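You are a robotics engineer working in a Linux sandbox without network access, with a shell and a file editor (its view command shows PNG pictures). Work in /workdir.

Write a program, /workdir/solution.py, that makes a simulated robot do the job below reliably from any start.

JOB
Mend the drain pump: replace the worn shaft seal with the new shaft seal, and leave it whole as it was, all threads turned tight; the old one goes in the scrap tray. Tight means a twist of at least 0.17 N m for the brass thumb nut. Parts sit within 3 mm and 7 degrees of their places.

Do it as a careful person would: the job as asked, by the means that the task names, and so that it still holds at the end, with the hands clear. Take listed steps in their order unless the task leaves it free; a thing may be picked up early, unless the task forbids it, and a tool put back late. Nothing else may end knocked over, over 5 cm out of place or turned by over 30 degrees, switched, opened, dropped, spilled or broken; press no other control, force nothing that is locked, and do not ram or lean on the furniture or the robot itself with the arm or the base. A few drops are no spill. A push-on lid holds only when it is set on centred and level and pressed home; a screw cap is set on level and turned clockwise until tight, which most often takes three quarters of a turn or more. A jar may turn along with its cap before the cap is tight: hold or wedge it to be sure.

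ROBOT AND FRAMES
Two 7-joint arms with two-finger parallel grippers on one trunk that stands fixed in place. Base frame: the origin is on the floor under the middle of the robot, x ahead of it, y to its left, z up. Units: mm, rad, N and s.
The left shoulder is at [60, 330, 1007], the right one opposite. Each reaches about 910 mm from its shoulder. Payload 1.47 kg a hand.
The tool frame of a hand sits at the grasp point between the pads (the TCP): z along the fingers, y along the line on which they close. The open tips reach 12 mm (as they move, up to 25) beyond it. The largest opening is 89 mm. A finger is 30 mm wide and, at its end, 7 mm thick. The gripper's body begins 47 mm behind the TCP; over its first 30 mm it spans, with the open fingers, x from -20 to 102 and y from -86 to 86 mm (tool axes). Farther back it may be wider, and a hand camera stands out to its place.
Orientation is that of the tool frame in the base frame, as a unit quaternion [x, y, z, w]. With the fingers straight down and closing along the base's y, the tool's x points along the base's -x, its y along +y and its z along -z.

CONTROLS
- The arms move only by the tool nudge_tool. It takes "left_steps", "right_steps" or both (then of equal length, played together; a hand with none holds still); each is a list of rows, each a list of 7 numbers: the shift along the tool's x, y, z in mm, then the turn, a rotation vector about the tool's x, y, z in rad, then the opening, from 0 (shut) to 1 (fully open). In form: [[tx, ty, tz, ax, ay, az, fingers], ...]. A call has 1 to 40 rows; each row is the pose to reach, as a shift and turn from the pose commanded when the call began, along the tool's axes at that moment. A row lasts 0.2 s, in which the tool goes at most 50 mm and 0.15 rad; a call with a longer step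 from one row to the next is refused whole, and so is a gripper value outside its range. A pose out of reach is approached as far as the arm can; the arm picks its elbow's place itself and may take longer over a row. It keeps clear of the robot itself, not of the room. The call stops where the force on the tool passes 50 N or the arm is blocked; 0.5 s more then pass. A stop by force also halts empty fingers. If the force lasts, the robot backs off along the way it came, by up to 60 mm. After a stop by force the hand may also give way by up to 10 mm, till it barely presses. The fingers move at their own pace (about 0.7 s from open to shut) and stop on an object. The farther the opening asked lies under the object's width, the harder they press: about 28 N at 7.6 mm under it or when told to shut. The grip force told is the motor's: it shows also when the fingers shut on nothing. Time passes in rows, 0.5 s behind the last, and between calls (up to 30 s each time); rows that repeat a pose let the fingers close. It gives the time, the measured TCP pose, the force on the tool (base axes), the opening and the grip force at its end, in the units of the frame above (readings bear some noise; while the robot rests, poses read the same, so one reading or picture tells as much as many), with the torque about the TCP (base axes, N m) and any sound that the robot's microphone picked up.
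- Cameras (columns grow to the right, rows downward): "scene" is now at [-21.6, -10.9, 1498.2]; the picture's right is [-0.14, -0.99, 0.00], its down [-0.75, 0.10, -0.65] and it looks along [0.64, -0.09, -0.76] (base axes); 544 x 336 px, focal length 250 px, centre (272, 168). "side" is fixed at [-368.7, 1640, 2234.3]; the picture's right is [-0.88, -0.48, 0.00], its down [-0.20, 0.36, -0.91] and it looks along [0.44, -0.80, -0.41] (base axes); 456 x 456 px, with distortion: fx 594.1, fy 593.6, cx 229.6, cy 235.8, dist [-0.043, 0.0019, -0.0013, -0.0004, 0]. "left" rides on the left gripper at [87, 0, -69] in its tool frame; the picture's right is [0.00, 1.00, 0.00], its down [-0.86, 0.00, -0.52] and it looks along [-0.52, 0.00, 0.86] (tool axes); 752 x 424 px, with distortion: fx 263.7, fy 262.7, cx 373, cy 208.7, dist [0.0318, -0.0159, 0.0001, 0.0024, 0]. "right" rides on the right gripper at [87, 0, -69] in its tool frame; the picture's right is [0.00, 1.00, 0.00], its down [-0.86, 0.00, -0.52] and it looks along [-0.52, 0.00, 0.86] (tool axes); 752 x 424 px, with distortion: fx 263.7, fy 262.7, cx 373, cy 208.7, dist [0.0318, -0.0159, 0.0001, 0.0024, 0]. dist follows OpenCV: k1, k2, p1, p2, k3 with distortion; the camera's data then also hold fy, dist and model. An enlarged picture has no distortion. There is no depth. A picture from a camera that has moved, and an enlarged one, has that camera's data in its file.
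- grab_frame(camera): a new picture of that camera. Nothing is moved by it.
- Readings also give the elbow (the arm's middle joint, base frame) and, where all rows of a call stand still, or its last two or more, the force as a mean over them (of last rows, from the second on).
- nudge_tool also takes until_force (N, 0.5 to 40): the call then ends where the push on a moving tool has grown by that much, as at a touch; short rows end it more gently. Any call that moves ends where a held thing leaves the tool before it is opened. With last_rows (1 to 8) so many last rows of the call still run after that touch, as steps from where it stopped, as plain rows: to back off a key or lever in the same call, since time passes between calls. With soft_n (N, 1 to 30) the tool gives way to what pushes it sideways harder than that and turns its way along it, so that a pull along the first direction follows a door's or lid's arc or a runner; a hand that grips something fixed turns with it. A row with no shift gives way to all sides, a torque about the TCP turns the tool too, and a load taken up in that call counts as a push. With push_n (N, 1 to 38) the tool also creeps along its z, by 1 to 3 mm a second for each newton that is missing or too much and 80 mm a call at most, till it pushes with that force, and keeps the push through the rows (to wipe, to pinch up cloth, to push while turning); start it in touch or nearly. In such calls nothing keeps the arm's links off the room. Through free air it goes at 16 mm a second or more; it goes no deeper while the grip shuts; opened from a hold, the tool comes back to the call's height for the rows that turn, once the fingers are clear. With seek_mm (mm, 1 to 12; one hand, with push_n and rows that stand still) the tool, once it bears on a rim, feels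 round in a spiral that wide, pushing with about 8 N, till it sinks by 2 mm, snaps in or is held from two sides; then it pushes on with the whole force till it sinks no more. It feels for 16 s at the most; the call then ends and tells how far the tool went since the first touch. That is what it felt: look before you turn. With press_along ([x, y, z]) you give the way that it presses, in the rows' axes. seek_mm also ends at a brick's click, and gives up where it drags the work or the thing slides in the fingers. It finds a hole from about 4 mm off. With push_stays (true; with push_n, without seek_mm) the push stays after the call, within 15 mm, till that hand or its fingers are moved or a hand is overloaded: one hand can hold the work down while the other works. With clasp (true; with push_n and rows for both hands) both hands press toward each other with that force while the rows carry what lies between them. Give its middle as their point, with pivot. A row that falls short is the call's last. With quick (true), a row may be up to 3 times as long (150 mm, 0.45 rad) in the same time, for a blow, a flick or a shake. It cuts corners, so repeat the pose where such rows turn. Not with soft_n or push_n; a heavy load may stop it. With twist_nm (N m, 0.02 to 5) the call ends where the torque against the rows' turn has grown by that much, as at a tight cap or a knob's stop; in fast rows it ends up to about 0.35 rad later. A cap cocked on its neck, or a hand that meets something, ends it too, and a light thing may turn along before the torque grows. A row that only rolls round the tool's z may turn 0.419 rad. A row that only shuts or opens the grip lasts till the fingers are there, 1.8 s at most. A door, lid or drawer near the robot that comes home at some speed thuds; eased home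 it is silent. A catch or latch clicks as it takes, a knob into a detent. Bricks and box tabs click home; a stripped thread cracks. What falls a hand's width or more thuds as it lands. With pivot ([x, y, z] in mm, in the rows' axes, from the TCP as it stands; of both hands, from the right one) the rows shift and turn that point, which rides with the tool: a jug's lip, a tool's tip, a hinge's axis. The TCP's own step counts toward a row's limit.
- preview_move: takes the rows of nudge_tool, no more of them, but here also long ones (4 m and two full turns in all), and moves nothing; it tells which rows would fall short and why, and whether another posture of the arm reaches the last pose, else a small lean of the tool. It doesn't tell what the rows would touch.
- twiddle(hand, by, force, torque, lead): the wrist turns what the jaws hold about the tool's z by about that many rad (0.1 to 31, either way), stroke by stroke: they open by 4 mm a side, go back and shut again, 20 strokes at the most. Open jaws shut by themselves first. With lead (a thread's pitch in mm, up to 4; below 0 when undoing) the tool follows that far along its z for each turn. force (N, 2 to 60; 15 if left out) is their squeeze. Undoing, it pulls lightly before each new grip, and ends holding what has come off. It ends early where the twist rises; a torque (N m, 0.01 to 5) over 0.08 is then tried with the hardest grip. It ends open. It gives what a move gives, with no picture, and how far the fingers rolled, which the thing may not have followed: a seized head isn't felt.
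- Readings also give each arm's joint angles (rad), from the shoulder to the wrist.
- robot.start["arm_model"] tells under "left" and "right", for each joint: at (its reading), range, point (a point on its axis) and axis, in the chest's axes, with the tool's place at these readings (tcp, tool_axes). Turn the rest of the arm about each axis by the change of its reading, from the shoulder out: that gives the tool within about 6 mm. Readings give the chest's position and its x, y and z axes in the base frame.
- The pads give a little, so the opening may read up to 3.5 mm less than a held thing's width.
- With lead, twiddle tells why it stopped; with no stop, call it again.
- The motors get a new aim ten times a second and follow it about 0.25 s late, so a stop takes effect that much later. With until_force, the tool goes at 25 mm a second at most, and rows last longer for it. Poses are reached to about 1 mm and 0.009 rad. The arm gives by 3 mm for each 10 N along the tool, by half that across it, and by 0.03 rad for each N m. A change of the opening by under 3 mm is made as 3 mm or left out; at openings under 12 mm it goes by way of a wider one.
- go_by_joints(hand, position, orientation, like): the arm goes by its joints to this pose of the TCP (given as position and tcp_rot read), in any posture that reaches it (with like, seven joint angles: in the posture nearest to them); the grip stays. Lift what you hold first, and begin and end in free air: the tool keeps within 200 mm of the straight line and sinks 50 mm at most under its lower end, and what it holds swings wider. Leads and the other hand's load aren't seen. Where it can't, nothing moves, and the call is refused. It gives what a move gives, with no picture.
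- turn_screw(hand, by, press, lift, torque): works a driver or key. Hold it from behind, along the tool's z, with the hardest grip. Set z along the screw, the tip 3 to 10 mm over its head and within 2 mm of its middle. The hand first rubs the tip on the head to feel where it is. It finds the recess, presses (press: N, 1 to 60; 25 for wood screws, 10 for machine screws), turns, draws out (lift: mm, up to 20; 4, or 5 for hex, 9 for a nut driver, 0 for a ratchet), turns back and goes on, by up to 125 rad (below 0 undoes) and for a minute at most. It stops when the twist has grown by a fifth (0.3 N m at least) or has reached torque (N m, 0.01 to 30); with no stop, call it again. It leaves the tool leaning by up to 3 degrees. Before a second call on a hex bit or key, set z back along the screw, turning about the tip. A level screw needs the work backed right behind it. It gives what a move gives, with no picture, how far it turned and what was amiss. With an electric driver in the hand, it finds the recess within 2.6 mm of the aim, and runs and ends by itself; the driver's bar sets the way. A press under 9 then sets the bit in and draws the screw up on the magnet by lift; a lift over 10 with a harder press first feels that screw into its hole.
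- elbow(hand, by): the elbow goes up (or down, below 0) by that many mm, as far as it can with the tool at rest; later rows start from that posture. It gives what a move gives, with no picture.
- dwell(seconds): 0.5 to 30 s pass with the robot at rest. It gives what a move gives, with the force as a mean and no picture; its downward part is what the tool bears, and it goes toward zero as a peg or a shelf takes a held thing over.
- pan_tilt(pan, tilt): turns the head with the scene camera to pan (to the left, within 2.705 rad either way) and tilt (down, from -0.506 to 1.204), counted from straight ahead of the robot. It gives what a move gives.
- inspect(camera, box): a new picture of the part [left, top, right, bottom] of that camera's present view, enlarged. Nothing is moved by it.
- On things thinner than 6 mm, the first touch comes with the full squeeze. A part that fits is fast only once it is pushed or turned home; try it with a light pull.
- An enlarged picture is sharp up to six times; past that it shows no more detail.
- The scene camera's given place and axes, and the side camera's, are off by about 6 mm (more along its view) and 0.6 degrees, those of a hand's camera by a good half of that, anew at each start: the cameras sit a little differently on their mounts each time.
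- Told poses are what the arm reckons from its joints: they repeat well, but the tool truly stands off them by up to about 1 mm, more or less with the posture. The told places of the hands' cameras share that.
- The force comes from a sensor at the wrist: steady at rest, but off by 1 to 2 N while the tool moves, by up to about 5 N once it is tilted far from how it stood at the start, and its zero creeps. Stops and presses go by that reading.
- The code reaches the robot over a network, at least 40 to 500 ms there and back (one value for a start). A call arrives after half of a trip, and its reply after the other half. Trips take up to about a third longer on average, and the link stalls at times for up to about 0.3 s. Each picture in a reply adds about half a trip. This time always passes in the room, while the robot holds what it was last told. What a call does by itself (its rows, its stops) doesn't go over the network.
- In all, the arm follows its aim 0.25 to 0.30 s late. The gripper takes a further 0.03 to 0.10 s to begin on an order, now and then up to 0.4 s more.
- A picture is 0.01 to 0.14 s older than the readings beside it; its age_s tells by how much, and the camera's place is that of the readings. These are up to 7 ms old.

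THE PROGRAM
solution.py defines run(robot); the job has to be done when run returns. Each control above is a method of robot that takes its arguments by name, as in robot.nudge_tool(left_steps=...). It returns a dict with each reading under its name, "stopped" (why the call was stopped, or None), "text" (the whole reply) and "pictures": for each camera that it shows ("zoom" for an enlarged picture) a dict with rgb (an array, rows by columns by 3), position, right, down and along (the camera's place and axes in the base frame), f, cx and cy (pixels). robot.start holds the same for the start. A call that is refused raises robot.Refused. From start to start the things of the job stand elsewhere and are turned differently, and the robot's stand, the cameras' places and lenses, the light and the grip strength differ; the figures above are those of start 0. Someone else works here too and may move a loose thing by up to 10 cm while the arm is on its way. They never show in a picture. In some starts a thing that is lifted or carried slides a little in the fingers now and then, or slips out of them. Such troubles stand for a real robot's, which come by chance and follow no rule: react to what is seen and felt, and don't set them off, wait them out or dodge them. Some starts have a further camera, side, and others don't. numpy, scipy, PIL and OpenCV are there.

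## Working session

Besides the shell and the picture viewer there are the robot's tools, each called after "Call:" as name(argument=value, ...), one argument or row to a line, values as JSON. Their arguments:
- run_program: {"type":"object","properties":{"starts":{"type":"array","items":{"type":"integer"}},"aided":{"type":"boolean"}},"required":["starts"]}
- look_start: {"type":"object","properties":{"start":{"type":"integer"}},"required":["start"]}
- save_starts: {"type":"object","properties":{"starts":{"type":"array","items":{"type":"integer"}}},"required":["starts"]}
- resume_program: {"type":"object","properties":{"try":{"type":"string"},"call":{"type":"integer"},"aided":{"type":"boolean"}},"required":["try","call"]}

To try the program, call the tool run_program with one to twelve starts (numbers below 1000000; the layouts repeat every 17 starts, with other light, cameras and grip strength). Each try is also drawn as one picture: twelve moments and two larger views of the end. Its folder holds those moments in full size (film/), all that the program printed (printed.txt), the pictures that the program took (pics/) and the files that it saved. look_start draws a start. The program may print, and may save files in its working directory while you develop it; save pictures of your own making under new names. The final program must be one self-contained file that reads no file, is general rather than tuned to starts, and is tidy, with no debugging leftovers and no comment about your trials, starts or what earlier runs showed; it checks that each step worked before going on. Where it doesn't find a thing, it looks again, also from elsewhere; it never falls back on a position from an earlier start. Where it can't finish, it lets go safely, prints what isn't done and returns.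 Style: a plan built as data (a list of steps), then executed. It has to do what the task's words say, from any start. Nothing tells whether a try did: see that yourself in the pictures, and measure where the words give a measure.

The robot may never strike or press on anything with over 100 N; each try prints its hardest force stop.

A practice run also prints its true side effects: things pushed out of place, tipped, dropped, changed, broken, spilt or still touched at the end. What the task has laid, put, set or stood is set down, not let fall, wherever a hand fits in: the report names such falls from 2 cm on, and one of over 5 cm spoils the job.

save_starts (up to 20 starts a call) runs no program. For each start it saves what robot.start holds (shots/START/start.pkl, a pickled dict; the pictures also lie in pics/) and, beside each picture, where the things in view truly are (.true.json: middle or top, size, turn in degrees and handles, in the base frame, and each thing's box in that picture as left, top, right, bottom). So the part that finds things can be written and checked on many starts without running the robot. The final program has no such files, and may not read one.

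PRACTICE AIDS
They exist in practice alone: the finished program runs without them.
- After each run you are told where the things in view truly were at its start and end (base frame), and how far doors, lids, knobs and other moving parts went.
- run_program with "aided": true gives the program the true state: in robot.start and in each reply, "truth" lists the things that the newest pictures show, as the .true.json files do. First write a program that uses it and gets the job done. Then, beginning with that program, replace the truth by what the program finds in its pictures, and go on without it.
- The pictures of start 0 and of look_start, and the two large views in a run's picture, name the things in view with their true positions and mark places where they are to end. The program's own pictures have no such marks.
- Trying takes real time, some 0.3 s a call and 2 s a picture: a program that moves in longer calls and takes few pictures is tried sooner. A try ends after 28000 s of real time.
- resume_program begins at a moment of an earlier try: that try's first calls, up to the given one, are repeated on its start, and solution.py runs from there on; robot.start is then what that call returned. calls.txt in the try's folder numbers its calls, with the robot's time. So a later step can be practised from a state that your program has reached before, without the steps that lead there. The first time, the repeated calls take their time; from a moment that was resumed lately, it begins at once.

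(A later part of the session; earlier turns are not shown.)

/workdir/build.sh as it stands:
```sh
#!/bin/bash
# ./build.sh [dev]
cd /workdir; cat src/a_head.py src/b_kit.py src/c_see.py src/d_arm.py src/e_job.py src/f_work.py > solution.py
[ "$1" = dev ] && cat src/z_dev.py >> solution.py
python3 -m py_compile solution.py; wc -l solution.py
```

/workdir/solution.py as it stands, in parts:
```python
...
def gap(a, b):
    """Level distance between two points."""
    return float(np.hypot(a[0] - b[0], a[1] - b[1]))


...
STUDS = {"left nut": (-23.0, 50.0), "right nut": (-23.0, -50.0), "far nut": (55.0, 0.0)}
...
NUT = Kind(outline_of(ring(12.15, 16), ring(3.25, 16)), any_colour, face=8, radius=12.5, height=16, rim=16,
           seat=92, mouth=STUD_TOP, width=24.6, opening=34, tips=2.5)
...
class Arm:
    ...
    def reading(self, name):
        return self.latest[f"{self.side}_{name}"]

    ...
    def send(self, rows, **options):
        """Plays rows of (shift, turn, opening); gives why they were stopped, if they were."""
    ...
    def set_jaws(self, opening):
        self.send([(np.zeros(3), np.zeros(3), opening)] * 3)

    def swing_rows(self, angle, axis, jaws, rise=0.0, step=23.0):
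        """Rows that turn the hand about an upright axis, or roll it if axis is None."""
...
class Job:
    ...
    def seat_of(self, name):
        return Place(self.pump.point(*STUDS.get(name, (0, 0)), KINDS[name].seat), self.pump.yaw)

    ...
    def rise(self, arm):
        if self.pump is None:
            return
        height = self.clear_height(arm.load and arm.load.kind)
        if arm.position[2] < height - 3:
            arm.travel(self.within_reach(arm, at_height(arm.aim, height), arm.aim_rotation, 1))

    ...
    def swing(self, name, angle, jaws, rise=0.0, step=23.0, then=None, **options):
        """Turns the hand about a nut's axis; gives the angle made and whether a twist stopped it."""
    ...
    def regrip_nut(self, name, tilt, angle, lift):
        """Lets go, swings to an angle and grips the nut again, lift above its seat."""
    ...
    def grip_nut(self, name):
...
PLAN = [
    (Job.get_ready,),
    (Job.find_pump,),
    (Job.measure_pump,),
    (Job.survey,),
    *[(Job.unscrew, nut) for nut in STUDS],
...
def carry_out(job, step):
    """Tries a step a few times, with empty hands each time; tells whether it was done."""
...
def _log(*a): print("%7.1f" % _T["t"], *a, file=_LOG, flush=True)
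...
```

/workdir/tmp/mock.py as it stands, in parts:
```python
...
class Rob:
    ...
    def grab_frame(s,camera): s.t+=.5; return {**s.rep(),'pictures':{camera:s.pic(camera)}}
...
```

```bash
cd /workdir && cat > tmp/xa.py <<'E'


def _yaw(job,name):
    t=job.robot.grab_frame(camera='left')['truth']; s=job.seat_of(name).foot
    n=min((a for a in t if 'nut' in a['name']),key=lambda a:gap(a['centre'],s)); c=[a for a in t if 'cover' in a['name']]
    return 'yaw %d z %d covertilt %s'%(n['yaw'],n['centre'][2],c and c[0]['tilt'])
def profile(job,name,d,total,lift=0):
    arm=job.left
    job.regrip_nut(name,0,-d*total/2,lift); arm.set_jaws(0); _log('PROF',name,d,'start',_yaw(job,name),'T',arm.reading('ft_torque')[2])
    for k in range(int(total/20)):
        T=[]
        for i in range(4):
            arm.send(arm.swing_rows(5*d,None,0)); T.append(arm.reading('ft_torque')[2])
        _log('PROF   ',T,_yaw(job,name),'Fz %.1f'%(arm.force-arm.tare)[2])
def leave(job):
    job.left.set_jaws(NUT.opening); job.rise(job.left)
def run(robot):
    job=Job(robot); arm=job.left
    for s in PLAN[:3]: carry_out(job,s)
    for name in STUDS:
        job.grip_nut(name); profile(job,name,+1,160)
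        if name!='far nut':
            job.regrip_nut(name,0,-100,0); job.swing(name,200,arm.jaws); _log('PROF loose',_yaw(job,name)); leave(job)
    profile(job,'far nut',-1,180); leave(job)
    for name in ('right nut','left nut'):
        job.grip_nut(name); job.regrip_nut(name,0,100,0); job.swing(name,-200,arm.jaws); profile(job,name,-1,200); leave(job)
    for name in ('far nut','right nut'):
        job.grip_nut(name); profile(job,name,-1,40); profile(job,name,+1,120); leave(job)
E
./build.sh dev; cat tmp/xa.py >> solution.py; python3 -m py_compile solution.py
```

```text
1349 solution.py
```

Call:
run_program(
  starts=[3,4],
  aided=true,
)

```text
start 3: the program ran to its end; ended at 481 s after 496 calls; force stops 0; side effects: none; picture: runs/018_start3/film.png
truly, at the start (base frame, mm): new shaft seal middle [471.0, 67.0, 748.0], turned 169.0 degrees; back plate middle [615.0, 180.0, 798.0], turned -90.0 degrees; pump cover middle [611.0, 180.0, 824.0], turned -90.0 degrees; brass thumb nut middle [670.0, 180.0, 840.0], turned -90.0 degrees; brass thumb nut middle [592.0, 230.0, 840.0], turned -90.0 degrees; brass thumb nut middle [592.0, 130.0, 840.0], turned -90.0 degrees; scrap tray top [597.0, -23.0, 744.0], turned 10.0 degrees; scrap tray middle [597.0, -23.0, 752.0], turned 10.0 degrees; pump motor middle [615.0, 180.0, 792.0], turned -90.0 degrees; pump kit board middle [570.0, 180.0, 735.0], turned -90.0 degrees
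truly, at the end (base frame, mm): new shaft seal middle [471.0, 67.0, 748.0], turned 169.0 degrees; back plate middle [616.0, 180.0, 798.0], turned -90.0 degrees; impeller middle [616.0, 180.0, 818.0], turned -90.0 degrees; pump cover middle [611.0, 180.0, 824.0], turned -90.0 degrees; impeller cap middle [616.0, 180.0, 835.0], turned -90.0 degrees; brass thumb nut middle [671.0, 180.0, 840.0], turned 5.0 degrees; brass thumb nut middle [592.0, 230.0, 840.0], turned -107.0 degrees; brass thumb nut middle [592.0, 130.0, 840.0], turned -2.0 degrees; scrap tray top [597.0, -23.0, 744.0], turned 10.0 degrees; pump motor middle [616.0, 180.0, 792.0], turned -90.0 degrees; pump kit board middle [570.0, 180.0, 735.0], turned -90.0 degrees; scrap tray middle [597.0, -23.0, 752.0], turned 10.0 degrees; leaflet middle [887.0, 188.0, 863.0], turned -86.0 degrees

start 4: the program ran to its end; ended at 538 s after 496 calls; force stops 0; side effects: none; picture: runs/018_start4/film.png
truly, at the start (base frame, mm): new shaft seal middle [456.0, -100.0, 748.0], turned -143.0 degrees; back plate middle [615.0, 130.0, 798.0], turned -90.0 degrees; pump cover middle [611.0, 130.0, 824.0], turned -90.0 degrees; brass thumb nut middle [670.0, 130.0, 840.0], turned -90.0 degrees; brass thumb nut middle [592.0, 180.0, 840.0], turned -90.0 degrees; brass thumb nut middle [592.0, 80.0, 840.0], turned -90.0 degrees; scrap tray top [591.0, -61.0, 744.0], turned 125.0 degrees; scrap tray middle [591.0, -61.0, 752.0], turned 125.0 degrees; pump motor middle [615.0, 130.0, 792.0], turned -90.0 degrees; pump kit board middle [570.0, 130.0, 735.0], turned -90.0 degrees
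truly, at the end (base frame, mm): new shaft seal middle [456.0, -100.0, 748.0], turned -143.0 degrees; back plate middle [615.0, 130.0, 798.0], turned -90.0 degrees; impeller middle [615.0, 130.0, 818.0], turned -90.0 degrees; pump cover middle [610.0, 130.0, 824.0], turned -90.0 degrees; impeller cap middle [615.0, 130.0, 835.0], turned -90.0 degrees; brass thumb nut middle [670.0, 130.0, 840.0], turned 0.0 degrees; brass thumb nut middle [591.0, 180.0, 840.0], turned -111.0 degrees; brass thumb nut middle [591.0, 80.0, 840.0], turned -8.0 degrees; scrap tray top [591.0, -61.0, 744.0], turned 125.0 degrees; pump motor middle [615.0, 130.0, 792.0], turned -90.0 degrees; pump kit board middle [570.0, 130.0, 735.0], turned -90.0 degrees; scrap tray middle [591.0, -61.0, 752.0], turned 125.0 degrees; leaflet middle [886.0, 177.0, 863.0], turned -86.0 degrees
```

```bash
cd /workdir && grep PROF runs/018_start3/log.txt | cut -c9-; echo; echo ======; grep PROF runs/018_start4/log.txt | cut -c9- | sed 's/ z 8.. / /; s/covertilt/ct/'
```

```text
PROF left nut 1 start yaw -90 z 840 covertilt 0 T -0.06
PROF    [-0.06, -0.05, -0.05, -0.02] yaw -70 z 840 covertilt 0 Fz 0.7
PROF    [-0.04, -0.03, -0.02, -0.03] yaw -51 z 840 covertilt 0 Fz 0.6
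PROF    [-0.03, -0.04, -0.04, -0.02] yaw -30 z 840 covertilt 0 Fz 0.5
PROF    [-0.01, -0.01, -0.02, -0.01] yaw -11 z 840 covertilt 0 Fz 0.7
PROF    [-0.02, -0.03, -0.02, -0.03] yaw 9 z 840 covertilt 0 Fz 0.8
PROF    [-0.03, 0.01, -0.01, -0.03] yaw 29 z 840 covertilt 0 Fz -0.3
PROF    [-0.02, -0.02, -0.02, -0.03] yaw 49 z 840 covertilt 0 Fz -0.2
PROF    [-0.02, -0.01, -0.03, -0.01] yaw 68 z 840 covertilt 0 Fz 0.0
PROF loose yaw -91 z 841 covertilt 0
PROF right nut 1 start yaw -90 z 840 covertilt 0 T -0.04
PROF    [0.01, 0.02, -0.04, -0.05] yaw -70 z 840 covertilt 0 Fz 0.1
PROF    [-0.04, -0.03, -0.02, -0.02] yaw -50 z 840 covertilt 0 Fz 0.2
PROF    [-0.01, -0.02, 0.0, -0.02] yaw -30 z 840 covertilt 0 Fz -0.1
PROF    [-0.01, 0.0, 0.0, -0.03] yaw -10 z 840 covertilt 0 Fz 0.0
PROF    [-0.02, -0.01, -0.02, -0.02] yaw 10 z 840 covertilt 0 Fz 0.0
PROF    [-0.01, -0.01, -0.02, 0.0] yaw 30 z 840 covertilt 0 Fz 0.4
PROF    [-0.03, -0.02, 0.0, -0.02] yaw 50 z 840 covertilt 0 Fz 0.5
PROF    [-0.02, -0.02, 0.0, -0.02] yaw 70 z 840 covertilt 0 Fz 0.7
PROF loose yaw -90 z 841 covertilt 0
PROF far nut 1 start yaw -90 z 840 covertilt 0 T 0.02
PROF    [-0.05, -0.03, -0.03, -0.02] yaw -70 z 840 covertilt 0 Fz 1.0
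PROF    [-0.03, -0.01, -0.02, 0.01] yaw -50 z 840 covertilt 0 Fz -0.0
PROF    [0.0, -0.02, -0.02, -0.02] yaw -30 z 840 covertilt 0 Fz -0.1
PROF    [-0.02, 0.0, -0.02, -0.02] yaw -11 z 840 covertilt 0 Fz 0.2
PROF    [-0.01, -0.02, 0.0, -0.02] yaw 9 z 840 covertilt 0 Fz -0.0
PROF    [-0.01, -0.01, -0.03, 0.0] yaw 29 z 840 covertilt 0 Fz 0.1
PROF    [0.0, 0.0, -0.01, -0.03] yaw 49 z 840 covertilt 0 Fz -0.0
PROF    [-0.01, -0.03, -0.01, -0.03] yaw 69 z 840 covertilt 0 Fz 1.5
PROF far nut -1 start yaw 69 z 840 covertilt 0 T 0.01
PROF    [0.03, 0.02, 0.03, 0.01] yaw 49 z 840 covertilt 0 Fz -0.0
PROF    [0.02, 0.01, 0.02, 0.01] yaw 29 z 840 covertilt 0 Fz -0.1
PROF    [0.02, 0.03, 0.01, 0.01] yaw 9 z 840 covertilt 0 Fz -0.0
PROF    [0.02, 0.03, 0.03, 0.02] yaw -10 z 840 covertilt 0 Fz -0.1
PROF    [0.0, 0.03, 0.01, 0.0] yaw -31 z 840 covertilt 0 Fz -0.2
PROF    [0.01, 0.01, 0.03, 0.01] yaw -50 z 840 covertilt 0 Fz -3.4
PROF    [0.02, 0.01, 0.02, 0.03] yaw -70 z 840 covertilt 0 Fz -3.7
PROF    [0.02, 0.04, 0.02, 0.06] yaw -90 z 840 covertilt 0 Fz -3.7
PROF    [0.07, 0.1, 0.14, 0.14] yaw -109 z 840 covertilt 1 Fz -2.8
PROF right nut -1 start yaw 70 z 840 covertilt 0 T -0.01
PROF    [0.04, 0.03, 0.03, 0.03] yaw 50 z 840 covertilt 0 Fz 0.6
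PROF    [0.03, 0.03, 0.03, 0.03] yaw 30 z 840 covertilt 0 Fz 1.0
PROF    [0.03, 0.03, 0.03, 0.03] yaw 10 z 840 covertilt 0 Fz 0.2
PROF    [0.03, 0.03, 0.03, 0.04] yaw -10 z 840 covertilt 0 Fz 0.6
PROF    [0.03, 0.03, 0.02, 0.03] yaw -30 z 840 covertilt 0 Fz 1.2
PROF    [0.03, 0.04, 0.04, 0.04] yaw -50 z 840 covertilt 0 Fz 0.9
PROF    [0.03, 0.06, 0.06, 0.08] yaw -70 z 840 covertilt 0 Fz 0.0
PROF    [0.11, 0.03, 0.17, 0.2] yaw -90 z 840 covertilt 0 Fz 0.3
PROF    [0.2, 0.27, 0.37, 0.3] yaw -108 z 840 covertilt 0 Fz -0.5
PROF    [0.15, 0.09, 0.18, 0.14] yaw -108 z 840 covertilt 0 Fz -3.0
PROF left nut -1 start yaw 69 z 840 covertilt 0 T 0.02
PROF    [0.03, 0.04, -0.01, 0.02] yaw 49 z 840 covertilt 0 Fz -0.1
PROF    [0.03, 0.02, 0.02, 0.03] yaw 29 z 840 covertilt 0 Fz 0.2
PROF    [0.02, 0.02, 0.03, 0.01] yaw 9 z 840 covertilt 0 Fz -0.1
PROF    [0.02, 0.04, 0.04, 0.02] yaw -11 z 840 covertilt 0 Fz -0.1
PROF    [0.03, 0.02, 0.02, 0.01] yaw -31 z 840 covertilt 0 Fz -0.1
PROF    [0.04, 0.03, 0.04, 0.03] yaw -51 z 840 covertilt 0 Fz -0.1
PROF    [0.02, 0.02, 0.03, 0.02] yaw -70 z 840 covertilt 0 Fz -0.1
PROF    [0.04, 0.05, 0.09, 0.11] yaw -89 z 840 covertilt 0 Fz -0.1
PROF    [0.13, 0.14, 0.23, 0.3] yaw -100 z 840 covertilt 0 Fz 0.2
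PROF    [0.31, 0.23, 0.31, 0.11] yaw -107 z 840 covertilt 0 Fz -2.0
PROF far nut -1 start yaw -106 z 840 covertilt 0 T 0.06
PROF    [0.15, 0.14, 0.26, 0.41] yaw -107 z 840 covertilt 0 Fz 0.1
PROF    [0.31, 0.23, 0.18, 0.13] yaw -109 z 840 covertilt 0 Fz 0.1
PROF far nut 1 start yaw -109 z 840 covertilt 0 T 0.01
PROF    [-0.24, -0.29, -0.14, -0.16] yaw -95 z 840 covertilt 0 Fz 1.0
PROF    [-0.1, 0.05, -0.01, -0.02] yaw -75 z 840 covertilt 0 Fz 0.1
PROF    [-0.01, -0.02, -0.03, 0.0] yaw -55 z 840 covertilt 0 Fz 0.1
PROF    [-0.02, -0.01, -0.02, -0.02] yaw -35 z 840 covertilt 0 Fz 0.2
PROF    [-0.02, -0.02, -0.02, -0.01] yaw -15 z 840 covertilt 0 Fz 0.1
PROF    [-0.01, -0.01, 0.0, -0.02] yaw 5 z 840 covertilt 0 Fz 0.5
PROF right nut -1 start yaw -108 z 840 covertilt 0 T -0.02
PROF    [0.11, 0.25, 0.39, 0.29] yaw -110 z 840 covertilt 0 Fz -3.1
PROF    [0.26, 0.19, 0.16, 0.21] yaw -110 z 840 covertilt 0 Fz -3.0
PROF right nut 1 start yaw -110 z 840 covertilt 0 T 0.05
PROF    [-0.01, -0.23, -0.33, -0.18] yaw -103 z 840 covertilt 0 Fz -0.0
PROF    [-0.07, -0.17, -0.09, -0.11] yaw -82 z 840 covertilt 0 Fz -2.7
PROF    [-0.07, -0.03, -0.03, -0.04] yaw -62 z 840 covertilt 0 Fz -3.2
PROF    [-0.04, -0.02, -0.02, -0.03] yaw -42 z 840 covertilt 0 Fz -3.4
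PROF    [-0.02, -0.01, -0.02, -0.01] yaw -22 z 840 covertilt 0 Fz -3.7
PROF    [-0.02, -0.02, -0.02, -0.02] yaw -2 z 840 covertilt 0 Fz -0.7

======
PROF left nut 1 start yaw -90 ct 0 T -0.03
PROF    [-0.05, -0.03, -0.03, -0.02] yaw -70 ct 0 Fz 0.1
PROF    [-0.02, 0.0, -0.02, 0.0] yaw -50 ct 0 Fz -0.0
PROF    [0.01, -0.01, -0.03, -0.02] yaw -30 ct 0 Fz -0.1
PROF    [-0.01, -0.01, 0.0, -0.01] yaw -10 ct 0 Fz -0.1
PROF    [-0.01, -0.02, -0.02, -0.01] yaw 10 ct 0 Fz 0.2
PROF    [0.0, 0.0, -0.02, -0.03] yaw 30 ct 0 Fz 2.7
PROF    [-0.02, -0.01, -0.03, -0.03] yaw 49 ct 0 Fz 2.4
PROF    [0.0, -0.02, -0.01, -0.02] yaw 70 ct 0 Fz 3.0
PROF loose yaw -91 ct 0
PROF right nut 1 start yaw -90 ct 0 T -0.03
PROF    [-0.07, -0.04, -0.02, -0.03] yaw -70 ct 0 Fz 2.7
PROF    [-0.03, -0.02, -0.03, -0.02] yaw -50 ct 0 Fz 2.9
PROF    [-0.02, -0.02, -0.02, 0.0] yaw -29 ct 0 Fz 3.1
PROF    [-0.02, -0.02, -0.02, -0.02] yaw -10 ct 0 Fz 3.0
PROF    [-0.02, -0.03, -0.01, -0.02] yaw 10 ct 0 Fz 2.8
PROF    [-0.03, -0.02, -0.02, -0.02] yaw 30 ct 0 Fz 2.5
PROF    [-0.02, -0.02, -0.03, -0.03] yaw 50 ct 0 Fz 3.0
PROF    [-0.02, -0.01, -0.02, -0.03] yaw 71 ct 0 Fz 2.9
PROF loose yaw -89 ct 0
PROF far nut 1 start yaw -90 ct 0 T -0.01
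PROF    [-0.01, 0.0, -0.02, -0.02] yaw -70 ct 0 Fz -0.2
PROF    [-0.01, -0.03, 0.0, 0.03] yaw -50 ct 0 Fz -0.2
PROF    [0.0, -0.01, 0.01, 0.0] yaw -30 ct 0 Fz -0.0
PROF    [-0.01, 0.0, 0.03, 0.0] yaw -10 ct 0 Fz -0.3
PROF    [-0.02, 0.01, -0.02, -0.02] yaw 10 ct 0 Fz -0.2
PROF    [-0.02, -0.01, 0.0, -0.02] yaw 30 ct 0 Fz -0.2
PROF    [-0.02, -0.02, 0.0, -0.01] yaw 50 ct 0 Fz -0.2
PROF    [0.0, -0.02, -0.02, -0.02] yaw 70 ct 0 Fz 2.2
PROF far nut -1 start yaw 70 ct 0 T 0.01
PROF    [0.02, 0.02, 0.0, 0.02] yaw 50 ct 0 Fz -0.3
PROF    [0.0, 0.01, -0.02, 0.02] yaw 30 ct 0 Fz -2.5
PROF    [0.02, 0.02, 0.0, 0.04] yaw 10 ct 0 Fz -3.4
PROF    [0.03, 0.02, -0.01, 0.01] yaw -10 ct 0 Fz -3.8
PROF    [0.0, 0.03, 0.04, 0.01] yaw -30 ct 0 Fz -3.6
PROF    [0.03, -0.02, 0.03, 0.02] yaw -50 ct 0 Fz -3.7
PROF    [0.01, 0.01, 0.0, 0.04] yaw -69 ct 0 Fz -3.5
PROF    [0.05, 0.01, 0.05, 0.04] yaw -90 ct 0 Fz -3.5
PROF    [0.08, 0.09, 0.12, 0.16] yaw -109 ct 1 Fz -3.6
PROF right nut -1 start yaw 71 ct 0 T -0.01
PROF    [0.03, 0.01, 0.02, 0.02] yaw 51 ct 0 Fz -0.2
PROF    [0.02, 0.02, 0.02, 0.01] yaw 31 ct 0 Fz 0.1
PROF    [0.01, 0.03, 0.02, 0.01] yaw 11 ct 0 Fz -3.8
PROF    [0.03, 0.03, 0.02, 0.04] yaw -9 ct 0 Fz -3.9
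PROF    [0.02, 0.01, 0.03, 0.03] yaw -29 ct 0 Fz -4.1
PROF    [0.01, 0.02, 0.03, 0.04] yaw -49 ct 0 Fz -3.7
PROF    [0.04, 0.03, 0.05, 0.03] yaw -69 ct 0 Fz -4.1
PROF    [0.09, 0.02, 0.15, 0.15] yaw -89 ct 0 Fz -3.3
PROF    [0.2, 0.27, 0.23, 0.19] yaw -100 ct 0 Fz -3.8
PROF    [0.11, 0.18, 0.25, 0.35] yaw -105 ct 0 Fz -4.2
PROF left nut -1 start yaw 69 ct 0 T 0.03
PROF    [-0.01, -0.01, 0.03, 0.02] yaw 49 ct 0 Fz -0.0
PROF    [0.02, 0.0, 0.01, 0.02] yaw 29 ct 0 Fz 0.4
PROF    [0.02, 0.0, 0.0, 0.03] yaw 9 ct 0 Fz 0.2
PROF    [0.03, -0.02, 0.0, 0.01] yaw -11 ct 0 Fz -0.1
PROF    [0.04, 0.01, 0.01, 0.02] yaw -31 ct 0 Fz 0.1
PROF    [0.03, 0.02, 0.03, 0.03] yaw -51 ct 0 Fz -0.1
PROF    [0.02, 0.02, 0.04, 0.03] yaw -71 ct 0 Fz 0.2
PROF    [0.03, 0.05, 0.01, 0.15] yaw -91 ct 0 Fz -0.0
PROF    [0.18, 0.23, 0.33, 0.23] yaw -105 ct 0 Fz -0.3
PROF    [0.34, 0.33, 0.27, 0.2] yaw -111 ct 0 Fz -2.1
PROF far nut -1 start yaw -106 ct 0 T 0.04
PROF    [0.04, 0.14, 0.39, 0.26] yaw -110 ct 0 Fz -2.8
PROF    [0.3, 0.2, 0.12, 0.12] yaw -110 ct 0 Fz -3.6
PROF far nut 1 start yaw -110 ct 0 T 0.05
PROF    [-0.15, -0.28, -0.24, -0.2] yaw -101 ct 0 Fz 0.1
PROF    [-0.17, -0.04, -0.02, -0.01] yaw -80 ct 0 Fz 0.1
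PROF    [-0.01, -0.02, -0.01, -0.03] yaw -60 ct 0 Fz 0.3
PROF    [-0.02, -0.01, 0.0, -0.02] yaw -40 ct 0 Fz 0.3
PROF    [-0.01, 0.0, -0.02, -0.01] yaw -20 ct 0 Fz 0.1
PROF    [-0.02, -0.03, 0.0, -0.02] yaw 0 ct 0 Fz 0.1
PROF right nut -1 start yaw -105 ct 0 T -0.09
PROF    [0.33, 0.47, 0.28, 0.22] yaw -109 ct 0 Fz -1.7
PROF    [0.18, 0.11, 0.22, 0.35] yaw -109 ct 0 Fz -3.5
PROF right nut 1 start yaw -109 ct 0 T -0.02
PROF    [-0.14, -0.07, -0.03, -0.31] yaw -109 ct 0 Fz -2.6
PROF    [-0.32, -0.17, -0.14, -0.16] yaw -89 ct 0 Fz -2.3
PROF    [0.02, -0.05, -0.04, -0.08] yaw -69 ct 0 Fz -2.9
PROF    [-0.03, -0.04, -0.02, -0.02] yaw -49 ct 0 Fz -2.4
PROF    [-0.03, -0.01, -0.02, -0.02] yaw -28 ct 0 Fz -2.2
PROF    [-0.03, -0.01, 0.0, -0.02] yaw -8 ct 0 Fz -2.7
```

```bash
cd /workdir && cat build.sh && wc -l src/* && cat src/a_head.py src/b_kit.py
```

```text
#!/bin/bash
# ./build.sh [dev]
cd /workdir; cat src/a_head.py src/b_kit.py src/c_see.py src/d_arm.py src/e_job.py src/f_work.py > solution.py
[ "$1" = dev ] && cat src/z_dev.py >> solution.py
python3 -m py_compile solution.py; wc -l solution.py
   59 src/a_head.py
  105 src/b_kit.py
  196 src/c_see.py
  233 src/d_arm.py
  227 src/e_job.py
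  475 src/f_work.py
   54 src/z_dev.py
 1349 total
"""Mend the drain pump: strip it, swap the shaft seal, and build it up again.

The left hand does all the work on the pump. The right hand holds the loose
pump down while push fits are pulled off, and carries the seals where the left
cannot reach. Lengths are in mm, forces in N and angles in degrees.
"""
from dataclasses import dataclass
from itertools import product

import cv2
import numpy as np
from scipy.optimize import least_squares
from scipy.spatial.transform import Rotation

UP = np.array([0.0, 0.0, 1.0])


class Trouble(Exception):
    """A step did not work."""


class Slipped(Trouble):
    """The part in the hand has left the fingers."""


def spun(angle):
    return Rotation.from_euler("z", angle, degrees=True)


def wrap(angle, period=360.0):
    return (angle + period / 2) % period - period / 2


def heading(angle):
    return np.array([np.cos(np.radians(angle)), np.sin(np.radians(angle)), 0.0])


def bearing(vector):
    return float(np.degrees(np.arctan2(vector[1], vector[0])))


def gap(a, b):
    """Level distance between two points."""
    return float(np.hypot(a[0] - b[0], a[1] - b[1]))


def at_height(point, z):
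    return np.array([point[0], point[1], z], float)


@dataclass
class Place:
    """Where an upright thing stands: the middle of its foot, and its turn."""
    foot: np.ndarray
    yaw: float = 0.0

    def point(self, x=0.0, y=0.0, z=0.0):
        return self.foot + spun(self.yaw).apply([x, y, z])


# ---------------------------------------------------------------- the kit
# An outline is an array of edge points: x, y, z from the thing's foot, the
# outward normal, and 1 where the edge shows only on the side facing the camera.

def ring(radius, z, middle=(0, 0), near_side=False):
    count = int(np.clip(3 * radius, 16, 72))
    return np.array([[*(heading(a) * radius + [*middle, z]), *heading(a), near_side]
                     for a in np.linspace(0, 360, count, endpoint=False)])


def spokes(angles, offset, span, z, count):
    """Straight edges that lie offset from the axis, one facing each of the angles."""
    return np.array([[*(heading(a) * offset + heading(a + 90) * t + z * UP), *heading(a), False]
                     for a in angles for t in np.linspace(*span, count)])


def outline_of(*edges):
    return np.vstack(edges)


def is_white(r, g, b):
    return b > 0.72 * r and r > 50


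def is_red(r, g, b):
    return r > 1.55 * g


def is_yellow(r, g, b):
    return g > 0.6 * r and g > 1.7 * b


def is_dark(r, g, b):
    return r < 1.35 * b + 8 and r < 150


def is_tan(r, g, b):
    return r > 1.35 * b


def any_colour(r, g, b):
    return True


@dataclass
class Kind:
    outline: np.ndarray
    colour: object        # test on the colour of the top face
    face: float           # radius at which that face is sampled
    radius: float
    height: float
    rim: float            # its height outside the part that is gripped
    seat: float           # height of its foot above the board when in the pump
    mouth: float          # the same where it is caught if offered off-centre
    width: float          # between the jaws
    opening: float        # to come down round it
    tips: float           # height of the finger tips above its foot when gripped
    period: float = 0.0   # turn after which it fits again; 0 if it is round
    straddle: float = 0.0  # a push fit is pressed home by the finger tips at this opening


SQUARE = (0, 90, 180, 270)
VANES = range(0, 360, 45)
STUDS = {"left nut": (-23.0, 50.0), "right nut": (-23.0, -50.0), "far nut": (55.0, 0.0)}
FLANGE_TOP, STUD_TOP, PUMP_TOP = 48.0, 104.0, 114.0
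PITCH = 1.0
TRAY_FLOOR, TRAY_RIM, TRAY_SIZE = 4.0, 24.0, (120.0, 100.0)
BOARD = (-215.0, 125.0, -330.0, 330.0)   # its x and y limits round the pump

SEAL = outline_of(ring(13, 16), ring(5.75, 16), ring(12.3, 0, near_side=True))
NUT = Kind(outline_of(ring(12.15, 16), ring(3.25, 16)), any_colour, face=8, radius=12.5, height=16, rim=16,
           seat=92, mouth=STUD_TOP, width=24.6, opening=34, tips=2.5)
KINDS = {
    **dict.fromkeys(STUDS, NUT),
    "cover": Kind(outline_of(ring(46, 38), ring(17, 60), ring(12.9, 60),
                             *[ring(r, 38, stud) for stud in STUDS.values() for r in (3.5, 7.9)]),
                  any_colour, face=15, radius=70, height=60, rim=38,
                  seat=54, mouth=STUD_TOP, width=34, opening=50, tips=42.5, period=360),
    "cap": Kind(outline_of(ring(8.85, 13), ring(8.3, 0, near_side=True)), is_red,
                face=4, radius=9, height=13, rim=13,
                seat=88, mouth=98, width=18, opening=32, tips=1.8, straddle=6),
    "impeller": Kind(outline_of(ring(28, 2.5), ring(11, 20), spokes(SQUARE, 4.2, (-3, 3), 20, 4),
                                spokes(VANES, 1.2, (15, 26), 14, 4), spokes(VANES, 1.2, (-15, -26), 14, 4)),
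                     is_yellow, face=8, radius=28, height=20, rim=20,
                     seat=68, mouth=97.8, width=55.8, opening=70, tips=2, period=90, straddle=12),
    "back plate": Kind(outline_of(ring(46, 6), ring(21, 20), ring(5.8, 20), ring(46, 0, near_side=True)),
                       is_dark, face=14, radius=46, height=20, rim=6,
                       seat=48, mouth=79, width=42, opening=57, tips=9),
    **{name: Kind(SEAL, colour, face=9.5, radius=13, height=16, rim=16,
                  seat=48, mouth=98, width=25.7, opening=42, tips=7, straddle=16)
       for name, colour in (("worn seal", is_tan), ("new seal", is_white))},
}

HOUSING = outline_of(spokes(SQUARE, 78, (-72, 72), 8, 24), ring(68, FLANGE_TOP))
PUMP_DRUM = outline_of(ring(46, 92), ring(17, PUMP_TOP), ring(12.9, PUMP_TOP))
WHOLE_PUMP = outline_of(HOUSING, PUMP_DRUM, *[ring(r, 108, stud) for stud in STUDS.values() for r in (3.25, 12.15)])

# Upright discs (x, y, radius, top) that the hands have to keep off.
PUMP_BULK = ([(0, 0, 68, 56), (0, 0, 48, 94), (0, 0, 18, PUMP_TOP), (-60, -22, 16, 90)]
             + [(*stud, 13, 108) for stud in STUDS.values()]
             + [(x, y, 14, 8) for x in range(-66, 67, 22) for y in range(-66, 67, 22)])
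TRAY_BULK = ([(x, y, 5, TRAY_RIM) for x in range(-55, 56, 10) for y in (-47, 47)]
             + [(x, y, 5, TRAY_RIM) for x in (-57, 57) for y in range(-40, 41, 10)])
```

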